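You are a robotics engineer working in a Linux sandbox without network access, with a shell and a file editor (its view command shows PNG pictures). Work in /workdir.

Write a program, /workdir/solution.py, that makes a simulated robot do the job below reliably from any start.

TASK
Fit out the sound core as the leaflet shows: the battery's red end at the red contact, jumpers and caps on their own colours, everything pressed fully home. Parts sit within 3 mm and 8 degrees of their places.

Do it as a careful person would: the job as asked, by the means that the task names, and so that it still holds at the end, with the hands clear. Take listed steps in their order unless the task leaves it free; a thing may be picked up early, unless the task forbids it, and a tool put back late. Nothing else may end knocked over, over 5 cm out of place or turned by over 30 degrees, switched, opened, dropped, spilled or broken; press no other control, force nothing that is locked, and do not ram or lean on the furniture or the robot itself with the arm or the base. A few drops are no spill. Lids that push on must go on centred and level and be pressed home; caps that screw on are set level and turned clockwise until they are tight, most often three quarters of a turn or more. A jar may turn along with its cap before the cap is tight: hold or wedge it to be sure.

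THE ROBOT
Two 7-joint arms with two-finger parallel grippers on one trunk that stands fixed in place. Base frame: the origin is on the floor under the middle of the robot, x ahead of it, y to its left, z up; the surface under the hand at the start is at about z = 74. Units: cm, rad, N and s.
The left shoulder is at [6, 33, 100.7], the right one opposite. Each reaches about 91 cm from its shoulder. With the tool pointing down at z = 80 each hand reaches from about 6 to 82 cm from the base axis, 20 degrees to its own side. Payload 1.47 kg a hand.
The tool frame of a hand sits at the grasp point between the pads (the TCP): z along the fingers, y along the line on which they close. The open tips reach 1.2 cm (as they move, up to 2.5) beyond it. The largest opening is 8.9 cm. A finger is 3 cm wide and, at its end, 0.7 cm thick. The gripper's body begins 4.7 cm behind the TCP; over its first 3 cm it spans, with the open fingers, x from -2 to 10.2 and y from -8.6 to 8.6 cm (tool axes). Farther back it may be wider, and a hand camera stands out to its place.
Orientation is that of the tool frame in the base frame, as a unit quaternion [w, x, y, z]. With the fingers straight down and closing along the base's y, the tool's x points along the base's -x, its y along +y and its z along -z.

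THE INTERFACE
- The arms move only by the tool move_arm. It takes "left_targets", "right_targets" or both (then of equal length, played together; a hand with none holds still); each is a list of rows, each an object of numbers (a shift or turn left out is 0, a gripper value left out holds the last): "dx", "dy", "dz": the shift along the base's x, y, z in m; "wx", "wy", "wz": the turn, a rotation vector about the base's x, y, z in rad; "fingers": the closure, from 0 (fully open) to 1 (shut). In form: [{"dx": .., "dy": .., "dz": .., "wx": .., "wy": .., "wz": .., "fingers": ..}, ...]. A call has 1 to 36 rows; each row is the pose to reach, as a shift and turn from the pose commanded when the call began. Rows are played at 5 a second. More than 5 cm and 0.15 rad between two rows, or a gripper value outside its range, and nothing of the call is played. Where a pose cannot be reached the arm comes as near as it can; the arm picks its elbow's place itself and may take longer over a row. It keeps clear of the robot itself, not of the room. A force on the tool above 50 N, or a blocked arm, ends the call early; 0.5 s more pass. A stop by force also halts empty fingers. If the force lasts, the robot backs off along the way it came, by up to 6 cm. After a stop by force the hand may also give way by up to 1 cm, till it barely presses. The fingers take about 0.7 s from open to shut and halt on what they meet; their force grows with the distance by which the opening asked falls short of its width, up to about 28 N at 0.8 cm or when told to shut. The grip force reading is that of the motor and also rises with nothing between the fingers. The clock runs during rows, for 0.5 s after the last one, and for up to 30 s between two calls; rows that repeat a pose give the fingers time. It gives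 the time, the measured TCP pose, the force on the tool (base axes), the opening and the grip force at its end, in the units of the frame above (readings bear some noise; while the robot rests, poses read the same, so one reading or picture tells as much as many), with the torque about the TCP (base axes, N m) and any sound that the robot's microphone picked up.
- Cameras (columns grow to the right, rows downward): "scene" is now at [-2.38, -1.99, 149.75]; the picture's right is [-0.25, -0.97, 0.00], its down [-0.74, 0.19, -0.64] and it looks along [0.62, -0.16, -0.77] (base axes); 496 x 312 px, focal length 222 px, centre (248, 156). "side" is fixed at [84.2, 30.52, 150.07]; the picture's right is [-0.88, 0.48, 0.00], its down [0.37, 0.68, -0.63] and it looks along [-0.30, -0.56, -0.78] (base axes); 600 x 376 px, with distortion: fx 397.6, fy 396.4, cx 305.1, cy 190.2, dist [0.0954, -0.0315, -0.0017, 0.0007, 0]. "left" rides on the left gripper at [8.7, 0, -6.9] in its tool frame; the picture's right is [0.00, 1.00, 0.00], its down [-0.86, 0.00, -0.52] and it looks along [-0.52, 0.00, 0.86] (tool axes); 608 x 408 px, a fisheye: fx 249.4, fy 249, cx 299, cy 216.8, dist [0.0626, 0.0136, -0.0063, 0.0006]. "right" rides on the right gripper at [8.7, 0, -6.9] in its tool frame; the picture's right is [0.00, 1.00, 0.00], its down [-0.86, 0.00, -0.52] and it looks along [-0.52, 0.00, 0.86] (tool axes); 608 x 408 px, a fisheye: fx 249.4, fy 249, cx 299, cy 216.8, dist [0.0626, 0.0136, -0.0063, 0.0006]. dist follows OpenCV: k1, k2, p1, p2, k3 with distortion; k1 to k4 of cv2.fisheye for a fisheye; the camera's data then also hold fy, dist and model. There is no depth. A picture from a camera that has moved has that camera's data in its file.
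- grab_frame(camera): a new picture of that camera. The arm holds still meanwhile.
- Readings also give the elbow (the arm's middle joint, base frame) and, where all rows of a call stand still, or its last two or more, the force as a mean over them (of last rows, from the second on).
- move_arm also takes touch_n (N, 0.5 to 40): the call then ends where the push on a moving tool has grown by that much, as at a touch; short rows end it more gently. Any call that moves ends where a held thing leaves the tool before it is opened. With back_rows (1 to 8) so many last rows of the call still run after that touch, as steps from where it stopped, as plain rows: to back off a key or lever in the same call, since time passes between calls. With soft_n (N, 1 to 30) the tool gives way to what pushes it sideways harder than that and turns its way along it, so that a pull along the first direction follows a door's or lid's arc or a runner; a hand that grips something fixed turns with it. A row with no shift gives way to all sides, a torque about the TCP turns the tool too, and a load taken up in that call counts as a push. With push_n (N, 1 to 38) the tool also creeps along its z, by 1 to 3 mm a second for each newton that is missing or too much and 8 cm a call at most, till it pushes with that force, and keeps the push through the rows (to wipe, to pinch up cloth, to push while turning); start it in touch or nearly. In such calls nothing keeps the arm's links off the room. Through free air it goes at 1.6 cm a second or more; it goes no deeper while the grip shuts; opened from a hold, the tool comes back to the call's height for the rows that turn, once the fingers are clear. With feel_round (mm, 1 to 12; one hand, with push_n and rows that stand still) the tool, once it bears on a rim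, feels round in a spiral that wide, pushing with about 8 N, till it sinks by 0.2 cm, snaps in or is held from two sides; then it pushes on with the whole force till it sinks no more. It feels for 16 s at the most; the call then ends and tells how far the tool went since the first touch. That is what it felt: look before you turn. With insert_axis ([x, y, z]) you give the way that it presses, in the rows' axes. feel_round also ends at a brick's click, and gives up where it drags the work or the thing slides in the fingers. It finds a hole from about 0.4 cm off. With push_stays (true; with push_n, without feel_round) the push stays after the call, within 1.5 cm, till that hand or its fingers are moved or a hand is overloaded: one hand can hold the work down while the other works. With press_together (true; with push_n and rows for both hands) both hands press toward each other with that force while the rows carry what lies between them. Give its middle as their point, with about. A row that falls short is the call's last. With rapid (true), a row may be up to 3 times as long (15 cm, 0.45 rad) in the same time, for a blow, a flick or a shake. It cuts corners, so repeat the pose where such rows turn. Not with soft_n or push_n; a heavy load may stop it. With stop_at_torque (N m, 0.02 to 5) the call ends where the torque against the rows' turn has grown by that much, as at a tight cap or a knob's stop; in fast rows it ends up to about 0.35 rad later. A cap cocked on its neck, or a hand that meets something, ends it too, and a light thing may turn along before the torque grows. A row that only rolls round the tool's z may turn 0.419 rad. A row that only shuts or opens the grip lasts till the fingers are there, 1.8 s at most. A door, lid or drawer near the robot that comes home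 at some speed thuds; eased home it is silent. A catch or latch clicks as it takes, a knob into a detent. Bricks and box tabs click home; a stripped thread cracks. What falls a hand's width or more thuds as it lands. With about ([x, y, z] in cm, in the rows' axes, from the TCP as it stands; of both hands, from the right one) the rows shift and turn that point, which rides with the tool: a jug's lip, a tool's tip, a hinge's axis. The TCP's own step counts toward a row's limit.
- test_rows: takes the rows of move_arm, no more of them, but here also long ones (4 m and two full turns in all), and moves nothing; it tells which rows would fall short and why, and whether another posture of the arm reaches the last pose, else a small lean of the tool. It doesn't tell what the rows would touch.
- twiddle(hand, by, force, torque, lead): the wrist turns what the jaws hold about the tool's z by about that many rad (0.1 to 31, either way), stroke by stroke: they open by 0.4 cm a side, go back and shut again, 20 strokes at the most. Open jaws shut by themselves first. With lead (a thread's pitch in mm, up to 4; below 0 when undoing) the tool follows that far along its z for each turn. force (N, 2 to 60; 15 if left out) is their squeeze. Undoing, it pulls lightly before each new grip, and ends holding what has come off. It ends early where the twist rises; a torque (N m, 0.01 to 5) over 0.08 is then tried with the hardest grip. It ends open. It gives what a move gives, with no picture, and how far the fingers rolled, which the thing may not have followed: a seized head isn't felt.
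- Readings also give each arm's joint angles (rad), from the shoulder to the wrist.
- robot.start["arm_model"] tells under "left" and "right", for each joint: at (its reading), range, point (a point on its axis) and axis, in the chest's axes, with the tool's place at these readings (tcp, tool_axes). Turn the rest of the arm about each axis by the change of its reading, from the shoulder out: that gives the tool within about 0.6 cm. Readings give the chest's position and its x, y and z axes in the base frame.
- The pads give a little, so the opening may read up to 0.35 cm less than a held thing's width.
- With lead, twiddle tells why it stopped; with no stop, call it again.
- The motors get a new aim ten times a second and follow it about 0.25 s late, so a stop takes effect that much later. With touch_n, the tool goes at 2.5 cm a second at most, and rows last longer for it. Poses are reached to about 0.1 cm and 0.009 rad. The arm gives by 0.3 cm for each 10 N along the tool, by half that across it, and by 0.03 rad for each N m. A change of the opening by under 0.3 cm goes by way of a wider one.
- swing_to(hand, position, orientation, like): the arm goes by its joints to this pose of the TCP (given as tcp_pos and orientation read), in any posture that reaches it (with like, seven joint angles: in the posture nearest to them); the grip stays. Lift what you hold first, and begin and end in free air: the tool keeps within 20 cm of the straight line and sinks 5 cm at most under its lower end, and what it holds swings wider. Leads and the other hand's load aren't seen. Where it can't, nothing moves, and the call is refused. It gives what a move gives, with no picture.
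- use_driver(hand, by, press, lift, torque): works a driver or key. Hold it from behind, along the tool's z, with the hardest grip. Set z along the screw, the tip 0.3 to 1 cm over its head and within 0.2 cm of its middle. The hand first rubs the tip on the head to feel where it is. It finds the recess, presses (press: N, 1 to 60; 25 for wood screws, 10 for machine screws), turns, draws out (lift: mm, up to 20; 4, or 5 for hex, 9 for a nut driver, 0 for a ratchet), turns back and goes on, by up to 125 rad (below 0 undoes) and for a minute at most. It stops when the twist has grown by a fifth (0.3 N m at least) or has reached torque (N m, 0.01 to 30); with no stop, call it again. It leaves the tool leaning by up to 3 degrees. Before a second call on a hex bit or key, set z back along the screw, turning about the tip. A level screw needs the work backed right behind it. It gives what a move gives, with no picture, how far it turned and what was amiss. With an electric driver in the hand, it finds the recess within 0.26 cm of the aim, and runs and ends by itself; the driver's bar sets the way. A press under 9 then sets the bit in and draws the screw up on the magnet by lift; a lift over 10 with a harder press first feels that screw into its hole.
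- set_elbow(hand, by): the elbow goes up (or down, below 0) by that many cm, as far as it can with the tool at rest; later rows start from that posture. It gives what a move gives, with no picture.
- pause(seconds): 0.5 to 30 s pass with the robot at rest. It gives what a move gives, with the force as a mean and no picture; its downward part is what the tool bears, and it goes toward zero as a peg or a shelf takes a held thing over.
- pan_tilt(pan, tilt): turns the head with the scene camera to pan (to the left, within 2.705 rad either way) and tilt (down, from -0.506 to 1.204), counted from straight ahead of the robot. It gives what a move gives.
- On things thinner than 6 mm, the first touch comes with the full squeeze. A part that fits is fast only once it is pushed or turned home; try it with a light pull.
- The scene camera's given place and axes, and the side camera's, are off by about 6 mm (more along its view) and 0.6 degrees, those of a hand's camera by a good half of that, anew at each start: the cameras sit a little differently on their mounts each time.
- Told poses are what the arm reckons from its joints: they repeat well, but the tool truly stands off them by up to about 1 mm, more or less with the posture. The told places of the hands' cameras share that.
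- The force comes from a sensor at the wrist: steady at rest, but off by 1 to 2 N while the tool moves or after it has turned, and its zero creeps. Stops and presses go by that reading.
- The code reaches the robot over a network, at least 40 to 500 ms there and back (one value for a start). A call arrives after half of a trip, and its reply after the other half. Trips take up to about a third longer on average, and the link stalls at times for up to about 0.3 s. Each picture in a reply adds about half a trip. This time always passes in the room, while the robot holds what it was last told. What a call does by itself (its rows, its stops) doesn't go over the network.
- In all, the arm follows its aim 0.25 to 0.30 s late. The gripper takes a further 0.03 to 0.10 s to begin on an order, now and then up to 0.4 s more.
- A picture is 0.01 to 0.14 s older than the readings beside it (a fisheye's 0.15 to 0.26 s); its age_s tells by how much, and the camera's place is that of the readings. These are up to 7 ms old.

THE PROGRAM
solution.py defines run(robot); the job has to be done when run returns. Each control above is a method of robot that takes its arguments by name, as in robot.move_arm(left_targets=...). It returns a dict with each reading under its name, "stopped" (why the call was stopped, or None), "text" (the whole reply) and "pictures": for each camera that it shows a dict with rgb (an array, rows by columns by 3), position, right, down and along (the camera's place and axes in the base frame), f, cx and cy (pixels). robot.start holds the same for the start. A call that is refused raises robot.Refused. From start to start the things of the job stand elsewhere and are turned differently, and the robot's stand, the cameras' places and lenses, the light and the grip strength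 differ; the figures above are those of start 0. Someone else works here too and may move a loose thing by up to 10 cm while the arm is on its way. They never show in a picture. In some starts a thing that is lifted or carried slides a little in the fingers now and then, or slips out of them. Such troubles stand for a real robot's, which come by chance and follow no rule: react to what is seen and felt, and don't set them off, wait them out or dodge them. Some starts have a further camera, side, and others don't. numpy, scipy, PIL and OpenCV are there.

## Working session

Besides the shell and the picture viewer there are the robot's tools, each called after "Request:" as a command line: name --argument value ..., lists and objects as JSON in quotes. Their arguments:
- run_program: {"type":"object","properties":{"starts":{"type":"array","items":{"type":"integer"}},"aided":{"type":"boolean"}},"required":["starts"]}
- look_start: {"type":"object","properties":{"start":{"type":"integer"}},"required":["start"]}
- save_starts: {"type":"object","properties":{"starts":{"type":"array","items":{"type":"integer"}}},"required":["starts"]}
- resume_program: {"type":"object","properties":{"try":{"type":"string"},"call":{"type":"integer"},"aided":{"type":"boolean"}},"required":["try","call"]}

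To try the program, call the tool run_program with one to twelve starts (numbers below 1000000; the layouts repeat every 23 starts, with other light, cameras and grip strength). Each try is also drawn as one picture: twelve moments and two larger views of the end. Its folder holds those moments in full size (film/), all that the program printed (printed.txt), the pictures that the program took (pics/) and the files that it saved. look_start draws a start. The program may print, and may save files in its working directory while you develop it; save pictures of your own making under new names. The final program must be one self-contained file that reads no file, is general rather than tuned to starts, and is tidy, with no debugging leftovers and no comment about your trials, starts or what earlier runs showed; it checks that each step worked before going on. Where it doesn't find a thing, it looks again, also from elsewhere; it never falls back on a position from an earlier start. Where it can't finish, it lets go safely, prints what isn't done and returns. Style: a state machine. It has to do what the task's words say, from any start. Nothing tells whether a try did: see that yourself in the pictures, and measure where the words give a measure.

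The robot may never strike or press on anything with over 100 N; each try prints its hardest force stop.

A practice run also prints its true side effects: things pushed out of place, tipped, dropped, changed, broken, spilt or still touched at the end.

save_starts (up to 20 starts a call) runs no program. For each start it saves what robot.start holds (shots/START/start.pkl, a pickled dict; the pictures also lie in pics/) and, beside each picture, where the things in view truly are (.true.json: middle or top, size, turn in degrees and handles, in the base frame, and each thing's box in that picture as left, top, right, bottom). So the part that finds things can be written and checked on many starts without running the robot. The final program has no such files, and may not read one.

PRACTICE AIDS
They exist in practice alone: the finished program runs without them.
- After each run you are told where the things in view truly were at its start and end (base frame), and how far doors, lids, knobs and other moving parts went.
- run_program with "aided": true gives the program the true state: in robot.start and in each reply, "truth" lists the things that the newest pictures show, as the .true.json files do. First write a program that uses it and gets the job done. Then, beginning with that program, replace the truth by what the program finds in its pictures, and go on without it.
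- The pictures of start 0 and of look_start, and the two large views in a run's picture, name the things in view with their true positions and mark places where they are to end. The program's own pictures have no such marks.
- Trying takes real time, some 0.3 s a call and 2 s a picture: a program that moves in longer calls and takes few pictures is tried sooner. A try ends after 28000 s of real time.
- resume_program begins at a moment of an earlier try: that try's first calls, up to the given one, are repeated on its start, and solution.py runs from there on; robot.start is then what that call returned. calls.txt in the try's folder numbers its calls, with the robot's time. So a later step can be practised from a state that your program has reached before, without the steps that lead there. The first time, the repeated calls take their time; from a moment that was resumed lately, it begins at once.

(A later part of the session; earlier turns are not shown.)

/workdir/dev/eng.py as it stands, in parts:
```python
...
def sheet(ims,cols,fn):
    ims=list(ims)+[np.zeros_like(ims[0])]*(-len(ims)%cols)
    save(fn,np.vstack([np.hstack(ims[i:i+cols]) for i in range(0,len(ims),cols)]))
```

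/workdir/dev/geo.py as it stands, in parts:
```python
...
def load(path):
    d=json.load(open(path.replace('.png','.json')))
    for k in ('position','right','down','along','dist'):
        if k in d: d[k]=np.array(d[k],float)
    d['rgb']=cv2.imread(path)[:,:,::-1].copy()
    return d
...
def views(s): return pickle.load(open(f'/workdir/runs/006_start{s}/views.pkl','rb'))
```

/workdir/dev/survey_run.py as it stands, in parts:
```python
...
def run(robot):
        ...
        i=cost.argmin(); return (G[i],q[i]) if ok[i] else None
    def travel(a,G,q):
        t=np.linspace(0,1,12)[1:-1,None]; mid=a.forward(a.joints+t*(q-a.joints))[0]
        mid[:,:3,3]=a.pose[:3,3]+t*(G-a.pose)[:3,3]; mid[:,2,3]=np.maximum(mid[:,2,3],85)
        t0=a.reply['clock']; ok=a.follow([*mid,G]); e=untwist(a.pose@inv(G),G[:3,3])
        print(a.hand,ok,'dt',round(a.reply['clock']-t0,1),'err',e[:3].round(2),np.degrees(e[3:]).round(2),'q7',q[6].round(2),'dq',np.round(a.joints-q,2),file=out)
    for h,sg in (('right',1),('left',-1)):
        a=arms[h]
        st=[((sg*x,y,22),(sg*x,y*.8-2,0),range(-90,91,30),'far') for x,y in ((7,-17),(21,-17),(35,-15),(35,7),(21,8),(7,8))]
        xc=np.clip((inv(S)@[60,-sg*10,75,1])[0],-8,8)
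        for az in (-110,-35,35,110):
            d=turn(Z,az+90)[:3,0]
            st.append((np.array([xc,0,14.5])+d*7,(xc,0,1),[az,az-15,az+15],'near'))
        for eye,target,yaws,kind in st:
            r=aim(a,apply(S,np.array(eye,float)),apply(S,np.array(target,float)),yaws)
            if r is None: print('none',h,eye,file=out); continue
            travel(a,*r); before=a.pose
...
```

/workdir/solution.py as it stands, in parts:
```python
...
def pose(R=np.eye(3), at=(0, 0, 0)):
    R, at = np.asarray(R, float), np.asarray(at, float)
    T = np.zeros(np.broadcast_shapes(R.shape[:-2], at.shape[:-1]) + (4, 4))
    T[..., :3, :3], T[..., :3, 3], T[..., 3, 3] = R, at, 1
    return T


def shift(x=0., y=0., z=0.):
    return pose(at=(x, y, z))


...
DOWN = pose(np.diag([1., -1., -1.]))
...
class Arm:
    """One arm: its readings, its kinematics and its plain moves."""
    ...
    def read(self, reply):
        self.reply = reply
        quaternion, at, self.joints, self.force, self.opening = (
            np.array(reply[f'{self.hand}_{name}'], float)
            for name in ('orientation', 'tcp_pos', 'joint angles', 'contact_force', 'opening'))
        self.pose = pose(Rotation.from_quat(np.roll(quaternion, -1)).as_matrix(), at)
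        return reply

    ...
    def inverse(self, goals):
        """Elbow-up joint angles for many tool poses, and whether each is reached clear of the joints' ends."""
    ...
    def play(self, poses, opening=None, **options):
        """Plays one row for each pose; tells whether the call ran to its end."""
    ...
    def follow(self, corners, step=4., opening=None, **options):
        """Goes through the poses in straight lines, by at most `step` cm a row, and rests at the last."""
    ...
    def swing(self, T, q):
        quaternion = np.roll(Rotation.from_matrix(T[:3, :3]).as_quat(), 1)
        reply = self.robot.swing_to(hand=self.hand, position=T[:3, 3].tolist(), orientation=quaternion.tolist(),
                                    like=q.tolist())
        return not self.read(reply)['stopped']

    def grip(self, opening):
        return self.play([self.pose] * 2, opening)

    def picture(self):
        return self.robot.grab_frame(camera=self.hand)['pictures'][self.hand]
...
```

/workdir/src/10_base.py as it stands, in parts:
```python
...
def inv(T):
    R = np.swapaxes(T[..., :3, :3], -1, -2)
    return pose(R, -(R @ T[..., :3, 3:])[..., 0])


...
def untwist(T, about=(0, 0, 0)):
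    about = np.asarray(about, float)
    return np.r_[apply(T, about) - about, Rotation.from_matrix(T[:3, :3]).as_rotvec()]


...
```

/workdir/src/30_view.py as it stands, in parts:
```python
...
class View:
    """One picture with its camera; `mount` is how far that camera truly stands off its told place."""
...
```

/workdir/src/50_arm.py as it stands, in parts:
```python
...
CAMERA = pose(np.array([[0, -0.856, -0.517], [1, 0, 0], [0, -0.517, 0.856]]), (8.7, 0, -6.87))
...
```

```bash
cd /workdir; cat runs/008_start3/log.txt; cat runs/008_start0/log.txt | head -14; cd dev; python -c "
from eng import *
S,V=pickle.load(open('../runs/008_start0/views.pkl','rb'))
A=np.array([untwist(inv(v['tool']@CAMERA)@View(v).told) for v in V]); print(A.mean(0),A.std(0))
sheet([cv2.resize(v['rgb'],(380,255),interpolation=cv2.INTER_AREA) for v in V],4,'/workdir/pics/a.png')
"
```

```text
left [ True] 4.0 [ 0.01 -0.   -0.    0.   -0.   -0.    0.  ]
right [ True] 7.7 [-0.   -0.    0.    0.    0.01 -0.   -0.01]
right True dt 3.6 err [-0.06  0.02 -0.08] [-0.35  0.    0.  ] q7 -1.53 dq [ 0.06  0.   -0.06 -0.   -0.   -0.    0.  ]
right True dt 1.7 err [ 0.   -0.13  0.03] [ 0.4  -0.24 -0.05] q7 -1.81 dq [ 0.21 -0.01 -0.21  0.01 -0.02 -0.01  0.01]
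right True dt 1.8 err [ 0.01  0.03 -0.01] [-0.01  0.21 -0.2 ] q7 -2.08 dq [ 0.41 -0.   -0.41  0.   -0.03 -0.01  0.02]
right True dt 2.7 err [0.06 0.05 0.07] [-0.25  0.17  0.35] q7 -0.9 dq [ 0.35  0.02 -0.36 -0.02  0.17  0.06 -0.12]
right True dt 1.9 err [-0.05  0.04 -0.07] [-0.01 -0.23 -0.22] q7 -0.45 dq [ 0.33  0.02 -0.33 -0.01  0.27  0.03 -0.19]
right True dt 1.9 err [0.02 0.04 0.07] [-0.03  0.26 -0.2 ] q7 -0.02 dq [ 0.36  0.04 -0.39 -0.02  0.42  0.05 -0.28]
right True dt 5.7 err [0.   0.02 0.03] [-0.08  0.11 -0.14] q7 2.54 dq [ 0.46  0.17 -0.82 -0.03  0.7   0.12 -0.33]
right True dt 3.1 err [ 0.    0.01 -0.02] [-0.23  0.03  0.3 ] q7 1.27 dq [ 0.46  0.11 -0.64 -0.02  0.55  0.06 -0.31]
right True dt 3.0 err [ 0.   -0.08 -0.05] [-0.1   0.28 -0.05] q7 -0.05 dq [ 0.31  0.05 -0.39 -0.01  0.33  0.04 -0.2 ]
right True dt 3.1 err [-0.03  0.02  0.  ] [0.31 0.24 0.14] q7 -1.46 dq [ 0.08  0.01 -0.12 -0.    0.1   0.01 -0.06]
right True dt 4.1 err [-0.04  0.02 -0.02] [-0.23  0.34 -0.34] q7 -0.12 dq [ 0.34 -0.03 -0.23 -0.01 -0.18  0.03  0.22]
left True dt 39.2 err [ 0.02  0.01 -0.05] [ 0.05 -0.08  0.27] q7 -1.38 dq [ 0.23 -0.01 -0.25  0.02 -0.14 -0.05  0.1 ]
left True dt 1.9 err [0.04 0.03 0.08] [ 0.01 -0.14  0.11] q7 -2.18 dq [ 0.65 -0.03 -0.64  0.01 -0.06 -0.03  0.05]
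left True dt 1.8 err [-0.11 -0.04 -0.03] [ 0.17  0.3  -0.15] q7 -2.37 dq [ 0.73  0.06 -0.76 -0.01  0.13  0.06 -0.1 ]
left True dt 2.7 err [ 0.09 -0.04 -0.01] [-0.27 -0.18 -0.1 ] q7 -1.29 dq [ 0.62  0.1  -0.7  -0.04  0.36  0.17 -0.21]
left True dt 1.7 err [-0.08  0.02  0.04] [0.35 0.17 0.27] q7 -1.01 dq [ 0.63  0.08 -0.68 -0.03  0.34  0.13 -0.21]
left True dt 1.9 err [ 0.1  -0.04 -0.05] [-0.22 -0.19 -0.32] q7 -0.62 dq [ 0.6   0.08 -0.63 -0.05  0.46  0.12 -0.31]
left True dt 3.3 err [-0.08 -0.04  0.05] [ 0.3  -0.03  0.02] q7 -1.64 dq [ 0.35  0.04 -0.42 -0.01  0.29  0.05 -0.18]
left True dt 3.2 err [ 0.04  0.08 -0.03] [-0.11 -0.37  0.06] q7 -0.24 dq [ 0.6   0.12 -0.68 -0.02  0.52  0.08 -0.34]
left True dt 2.9 err [-0.04 -0.03 -0.02] [ 0.04  0.21 -0.05] q7 1.12 dq [ 0.76  0.25 -0.93 -0.04  0.77  0.15 -0.48]
left True dt 3.1 err [ 0.02 -0.01 -0.01] [-0.05 -0.07  0.14] q7 2.39 dq [ 0.76  0.36 -1.1  -0.05  0.91  0.23 -0.51]
left True dt 4.7 err [0.01 0.09 0.01] [-0.11 -0.11 -0.11] q7 -0.28 dq [ 1.01 -0.28 -0.62 -0.04 -0.54  0.23  0.65]
left [ True] 4.0 [ 0.  0. -0. -0. -0.  0. -0.]
right [ True] 8.1 [ 0.01 -0.   -0.01  0.   -0.01 -0.    0.  ]
right True dt 2.9 err [ 0.02  0.07 -0.01] [-0.19  0.38 -0.25] q7 -1.55 dq [ 0.46 -0.05 -0.48  0.02 -0.32 -0.09  0.24]
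right True dt 2.4 err [-0.01 -0.1   0.05] [-0.01 -0.02  0.08] q7 -2.28 dq [ 0.92 -0.01 -0.92 -0.   -0.02 -0.    0.01]
right True dt 2.2 err [ 0.02  0.   -0.08] [0.08 0.2  0.21] q7 -2.43 dq [ 0.81  0.15 -0.9  -0.03  0.28  0.13 -0.21]
right True dt 3.2 err [0.03 0.03 0.09] [-0.16 -0.13 -0.26] q7 -1.37 dq [ 0.75  0.19 -0.9  -0.05  0.5   0.27 -0.26]
right True dt 2.5 err [-0.06  0.01 -0.01] [0.11 0.04 0.02] q7 -0.13 dq [ 1.06  0.3  -1.11 -0.09  0.97  0.27 -0.67]
right True dt 2.2 err [-0.05  0.04 -0.04] [-0.31  0.04 -0.19] q7 0.43 dq [ 1.12  0.37 -1.15 -0.07  1.26  0.22 -0.88]
right True dt 4.8 err [ 0.1  -0.03 -0.04] [-0.2  -0.1   0.03] q7 2.39 dq [ 0.81  0.49 -1.25 -0.07  1.06  0.33 -0.57]
right True dt 3.8 err [-0.02 -0.    0.06] [-0.04  0.21  0.05] q7 1.12 dq [ 0.86  0.38 -1.11 -0.06  0.96  0.25 -0.58]
right True dt 3.6 err [-0.01  0.01 -0.01] [0.4  0.19 0.11] q7 -0.24 dq [ 0.76  0.23 -0.9  -0.05  0.73  0.18 -0.46]
right True dt 3.5 err [-0.04  0.03  0.  ] [-0.08  0.09  0.14] q7 -1.64 dq [ 0.53  0.11 -0.65 -0.03  0.47  0.11 -0.28]
right True dt 4.8 err [ 0.03 -0.06  0.03] [-0.34 -0.23  0.  ] q7 -0.12 dq [ 0.5  -0.07 -0.34 -0.01 -0.27  0.05  0.32]
left True dt 43.8 err [-0.03 -0.06  0.02] [ 0.09 -0.22  0.13] q7 -1.42 dq [-0.14 -0.    0.14  0.   -0.04 -0.02  0.03]
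[-0.028  0.06  -0.005 -0.     0.001 -0.001] [0.058 0.032 0.029 0.001 0.001 0.001]
```

View /workdir/pics/a.png

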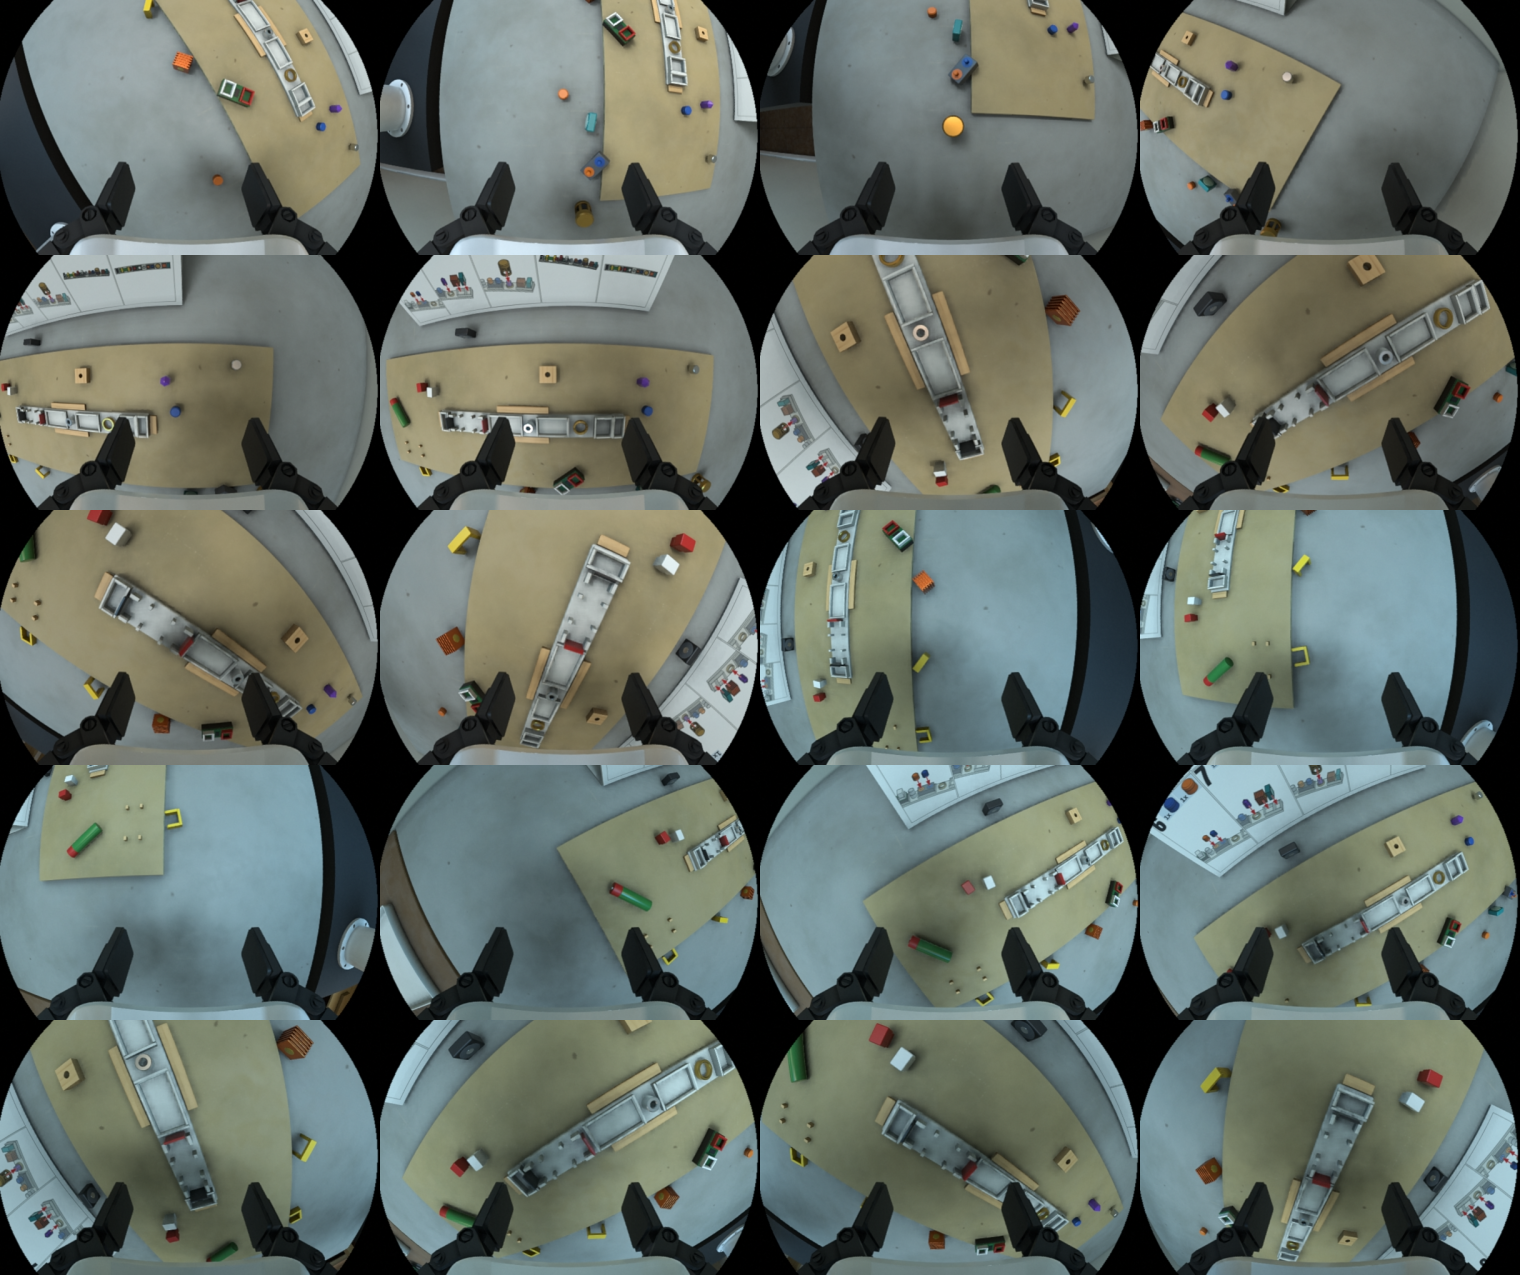

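```bash
cd /workdir; cat > dev/exp1.py <<'E'
def run(robot):
    np.set_printoptions(precision=3,suppress=True,linewidth=170)
    out=open('log.txt','w')
    def P(*a): print(*a,file=out,flush=True)
    a=Arm(robot,'right'); l=Arm(robot,'left')
    G=shift(30,40,102)@DOWN; l.swing(G,l.inverse(G[None])[0][0])
    G=shift(54,-8,82)@DOWN
    def e(T): 
        u=untwist(T@inv(G),G[:3,3]); return np.r_[u[:3],np.degrees(u[3:])]
    def cam(): return View(a.picture()).told@inv(CAMERA)
    H=shift(z=8)@G; a.swing(H,a.inverse(H[None])[0][0]); a.follow([G])
    P('move',e(a.pose),a.reply['clock']); P('cam',e(cam())); P('cam',e(cam()))
    for i in range(3):
        a.read(robot.pause(seconds=0.7)); P('pause',e(a.pose),a.force)
    P('cam',e(cam()))
    for d in ((.1,0,0),(.1,0,0),(-.1,0,0),(-.05,0,0),(0,.1,0),(0,.05,0),(0,-.1,0),(0,-.1,0),(0,0,-.1),(0,0,.3),(.5,0,0),(-.5,0,0)):
        r=dict(dx=d[0]/100,dy=d[1]/100,dz=d[2]/100)
        a.read(robot.move_arm(right_targets=[r,r])); G=shift(*d)@G; P('step',d,e(a.pose),'cam',e(cam()))
    a.grip(0); P('shut',a.opening,a.reply['clock']); 
    G=shift(54,-8,78.6)@DOWN; a.follow([G]); P(e(a.pose),a.force)
    for tn,step in ((3,.5),(3,.15),(8,.15),(20,.15),(20,.5)):
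        t=a.reply['clock']; a.follow([shift(z=-2.5)@G],step=step,touch_n=tn); P('touch',tn,step,a.pose[:3,3],a.force,a.reply['stopped'],a.reply['clock']-t)
        a.read(robot.pause(seconds=0.7)); P('  after',a.pose[:3,3],a.force)
        a.follow([G]); P('  up',a.pose[:3,3],a.force)
    P(a.reply['text'])
    a.follow([shift(z=-.9)@G],step=.3)
    for pn in (5,15,30,5):
        t=a.reply['clock']; a.play([a.pose]*5,push_n=pn); P('push',pn,a.pose[:3,3],a.force,a.reply['stopped'],a.reply['clock']-t)
    P(a.reply['text'])
    a.read(robot.pause(seconds=0.7)); P('  after',a.pose[:3,3],a.force)
    a.follow([G]); P('  up',a.pose[:3,3],a.force)
    for o in (2.,2.2,3.,1.5,5.,0):
        t=a.reply['clock']; a.play([a.pose],o); P('grip',o,a.opening,a.reply['right_finger_force'],a.reply['clock']-t)
        a.read(robot.pause(seconds=0.7)); P('  after',a.opening)
E
cat src/*.py dev/exp1.py > solution.py
```

```text
(no output)
```

Request:
run_program --starts '[0]' --aided true

```text
start 0: the program ran to its end; ended at 90 s after 69 calls; force stops 0; side effects: none; picture: runs/009_start0/film.png
truly, at the start (base frame, cm): speaker middle [75.2, -5.6, 75.3], turned 176.0 degrees; lens block middle [46.7, -36.6, 75.3], turned 171.0 degrees; copper light module middle [46.9, -14.6, 75.2], turned 40.0 degrees; purple crystal middle [67.4, -32.9, 76.4], turned 143.0 degrees; crystal cage middle [46.1, -51.0, 75.9], turned -4.0 degrees; green battery middle [61.4, 13.0, 76.0], turned 36.0 degrees; battery clip middle [47.2, -3.1, 75.1], turned 143.0 degrees; battery clip middle [47.4, 10.2, 74.5], turned -112.0 degrees; sound card middle [51.1, -22.2, 76.0], turned 131.0 degrees; red jumper middle [66.6, 3.9, 76.1], turned -84.0 degrees; white jumper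 middle [65.8, 1.1, 76.1], turned -95.0 degrees; cutoff pin middle [69.7, -42.4, 76.1], turned -91.0 degrees; switch block middle [47.4, -43.0, 75.8], turned 50.0 degrees; orange button cap middle [42.7, -32.6, 74.6], turned 133.0 degrees; blue button cap middle [63.0, -34.2, 75.7], turned -141.0 degrees; core spine middle [60.8, -15.2, 76.2], turned -90.0 degrees
truly, at the end (base frame, cm): speaker middle [75.2, -5.6, 75.3], turned 176.0 degrees; lens block middle [46.7, -36.6, 75.3], turned 171.0 degrees; copper light module middle [46.9, -14.6, 75.2], turned 40.0 degrees; purple crystal middle [67.4, -32.9, 76.4], turned 143.0 degrees; crystal cage middle [46.1, -51.0, 75.9], turned -4.0 degrees; green battery middle [61.4, 13.0, 76.0], turned 36.0 degrees; battery clip middle [47.2, -3.1, 75.1], turned 143.0 degrees; battery clip middle [47.4, 10.2, 74.5], turned -112.0 degrees; sound card middle [51.1, -22.2, 76.0], turned 131.0 degrees; red jumper middle [66.6, 3.9, 76.1], turned -84.0 degrees; white jumper middle [65.8, 1.1, 76.1], turned -95.0 degrees; cutoff pin middle [69.7, -42.4, 76.1], turned -91.0 degrees; switch block middle [47.4, -43.0, 75.8], turned 51.0 degrees; orange button cap middle [42.7, -32.6, 74.6], turned 133.0 degrees; blue button cap middle [63.0, -34.2, 75.7], turned -141.0 degrees; core spine middle [60.8, -15.2, 76.2], turned -90.0 degrees
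```

```bash
cd /workdir; cat runs/009_start0/log.txt
```

```text
move [-0.03   0.02   0.05  -0.115  0.115  0.   ] 8.4
cam [-0.092  0.004  0.104 -0.102  0.095  0.022]
cam [-0.09   0.006  0.122 -0.095  0.08   0.02 ]
pause [-0.02   0.03   0.09  -0.115  0.    -0.115] [ 0.7  0.5 -0.4]
pause [-0.01   0.03   0.09  -0.115  0.    -0.115] [ 0.5  0.5 -0.4]
pause [-0.02   0.03   0.09  -0.115  0.    -0.115] [ 0.3  0.4 -0.6]
cam [-0.08   0.006  0.122 -0.097  0.083  0.018]
step (0.1, 0, 0) [-0.01   0.01   0.1   -0.115  0.    -0.115] cam [-0.078 -0.044  0.089 -0.091  0.062  0.022]
step (0.1, 0, 0) [-0.01  -0.01   0.09  -0.115  0.    -0.115] cam [-0.1   -0.042  0.112 -0.083  0.083  0.012]
step (-0.1, 0, 0) [-0.04  -0.02   0.09  -0.115  0.     0.   ] cam [-0.11  -0.044  0.142 -0.097  0.082  0.018]
step (-0.05, 0, 0) [ 0.02  -0.02   0.09  -0.115  0.    -0.115] cam [-0.06  -0.053  0.143 -0.096  0.084  0.008]
step (0, 0.1, 0) [-0.05   0.02   0.12  -0.115  0.     0.   ] cam [-0.108 -0.002  0.11  -0.086  0.067  0.012]
step (0, 0.05, 0) [-0.04  -0.04   0.12  -0.115  0.    -0.115] cam [-0.108 -0.052  0.11  -0.086  0.067  0.012]
step (0, -0.1, 0) [-0.04   0.06   0.12  -0.115  0.    -0.115] cam [-0.108  0.048  0.11  -0.086  0.067  0.012]
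step (0, -0.1, 0) [ 0.03   0.03   0.11  -0.115  0.    -0.115] cam [-0.05   0.016  0.113 -0.097  0.086  0.018]
step (0, 0, -0.1) [ 0.03   0.05   0.1   -0.115  0.    -0.115] cam [-0.022 -0.012  0.105 -0.089  0.1    0.012]
step (0, 0, 0.3) [ 0.01   0.05   0.15  -0.115  0.    -0.115] cam [-0.078 -0.006  0.119 -0.098  0.062  0.027]
step (0.5, 0, 0) [-0.04   0.     0.01  -0.115  0.    -0.115] cam [-0.122 -0.013  0.044 -0.102  0.095  0.003]
step (-0.5, 0, 0) [ 0.03   0.04   0.06  -0.115  0.     0.   ] cam [-0.019 -0.015  0.051 -0.11   0.072  0.013]
shut 0.0 34.5
[-0.05  -0.03  -0.01  -0.115  0.115 -0.115] [ 0.5  0.3 -0.3]
touch 3 0.5 [53.97 -8.05 77.51] [-0.2 -0.1  0.8] stopped in row 4 (right hand): the force on the tool changed by as much as was asked; the commanded pose now lies on the row's line, as far along as the tool got 1.5999999999999943
  after [53.98 -8.06 77.51] [ 0.  -0.1  0.4]
  up [54.01 -7.92 78.58] [-0.2  0.5  0.4]
touch 3 0.15 [54.01 -7.92 77.5 ] [ 0.  -0.4  0.1] stopped in row 10 (right hand): the force on the tool changed by as much as was asked; the commanded pose now lies on the row's line, as far along as the tool got 2.700000000000003
  after [54.   -7.92 77.5 ] [ 0.  -0.1 -0.2]
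  up [54.   -8.07 78.63] [ 0.2 -0.2 -0.1]
touch 8 0.15 [54.01 -8.04 77.51] [ 0.4 -0.5 -0.1] stopped in row 11 (right hand): the force on the tool changed by as much as was asked; the commanded pose now lies on the row's line, as far along as the tool got 3.1000000000000014
  after [54.02 -8.04 77.51] [ 0.4 -0.3 -0.1]
  up [53.96 -7.95 78.6 ] [ 0.2 -0.3  0.3]
touch 20 0.15 [54.   -8.01 77.51] [ 0.1 -0.2  0.5] stopped in row 15 (right hand): the force on the tool changed by as much as was asked; the commanded pose now lies on the row's line, as far along as the tool got 3.799999999999997
  after [54.   -8.01 77.51] [-0.1 -0.4  0.3]
  up [53.91 -8.01 78.58] [ 0.1 -0.1  0.1]
touch 20 0.5 [53.97 -7.99 77.51] [ 0.3 -0.4  0.7] stopped in row 6 (right hand): the force on the tool changed by as much as was asked; the commanded pose now lies on the row's line, as far along as the tool got 1.7999999999999972
  after [53.96 -7.98 77.51] [0.  0.  0.4]
  up [54.01 -8.04 78.56] [ 0.4  0.  -0.3]
clock: 62.0
left_tcp_pos: [29.99, 39.99, 102.01]
left_orientation: [-0.001, 1.0, 0.0, 0.0]
left_contact_force: [0.2, 0.1, -0.4]
left_torque: [0.01, 0.05, -0.02]
left_opening: 8.88
left_finger_force: 0.2
left_joint angles: [-0.283, -0.813, 0.002, 2.548, -0.002, 1.407, -0.283]
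left_elbow: [-11.0, 28.1, 124.7]
right_tcp_pos: [54.01, -8.04, 78.56]
right_orientation: [0.0, 1.0, -0.001, 0.0]
right_contact_force: [0.4, 0.0, -0.3]
right_torque: [0.0, 0.05, 0.01]
right_opening: 0.0
right_finger_force: 22.5
right_joint angles: [0.459, 0.487, 0.023, 1.944, -0.017, 0.712, 0.492]
right_elbow: [22.42, -24.8, 124.1]
right joints allow a turn about the tool's z of: [3.142, -4.189]
chest position: [0.01, 0.01, 100.7]
chest axes: [[1.0, 0.0, 0.0], [0.0, 1.0, 0.0], [0.0, 0.0, 1.0]]
head pan, tilt: [-0.25, 0.874]
push 5 [54.03 -7.94 77.5 ] [-2.6 -1.6  5.9] None 1.7999999999999972
push 15 [54.04 -7.94 77.5 ] [-7.3 -4.1 15.6] None 1.7999999999999972
push 30 [54.05 -7.93 77.5 ] [-14.6  -7.9  30.4] None 1.8000000000000114
push 5 [54.05 -7.93 77.51] [-1.7 -1.3  4.2] None 1.6999999999999886
clock: 70.6
left_tcp_pos: [29.98, 39.99, 102.01]
left_orientation: [-0.001, 1.0, 0.0, 0.0]
left_contact_force: [0.2, 0.2, -0.4]
left_mean force: [0.21, 0.28, -0.31]
left_torque: [-0.02, 0.04, -0.02]
left_opening: 8.88
left_finger_force: 0.0
left_joint angles: [-0.283, -0.813, 0.002, 2.548, -0.002, 1.407, -0.283]
left_elbow: [-11.0, 28.1, 124.7]
right_tcp_pos: [54.05, -7.93, 77.51]
right_orientation: [0.0, 1.0, -0.001, 0.0]
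right_contact_force: [-1.7, -1.3, 4.2]
right_mean force: [-3.42, -1.88, 7.76]
right_torque: [0.01, 0.07, 0.0]
right_opening: 0.0
right_finger_force: 21.7
right_joint angles: [0.459, 0.51, 0.023, 1.943, -0.017, 0.689, 0.494]
right_elbow: [22.9, -24.49, 123.69]
right joints allow a turn about the tool's z of: [3.142, -4.189]
chest position: [-0.02, -0.0, 100.7]
chest axes: [[1.0, 0.0, 0.0001], [0.0, 1.0, 0.0], [-0.0001, 0.0, 1.0]]
head pan, tilt: [-0.25, 0.874]
  after [54.05 -7.93 77.51] [-1.8 -0.9  4.2]
  up [53.93 -8.01 78.3 ] [ 0.  -0.1 -0.1]
grip 2.0 2.0 0.0 1.2999999999999972
  after 2.0
grip 2.2 2.2 0.0 1.5
  after 2.2
grip 3.0 3.0 0.0 1.2000000000000028
  after 3.0
grip 1.5 1.48 0.1 1.2000000000000028
  after 1.48
grip 5.0 5.0 0.1 1.2000000000000028
  after 5.0
grip 0 0.0 22.8 1.3999999999999915
  after 0.0
```

```bash
cd /workdir; sed -i 's/((7,-17),(21,-17),(35,-15),(35,7),(21,8),(7,8))/((7,-14),(21,-14),(34,-13),(34,6),(21,7),(7,7))/; s/((sg\*x,y,22),(sg\*x,y\*.8-2,0)/((sg*x,y,21),(sg*x,y*.8-1,0)/' dev/survey_run.py; cat src/*.py dev/survey_run.py > solution.py
```

```text
(no output)
```

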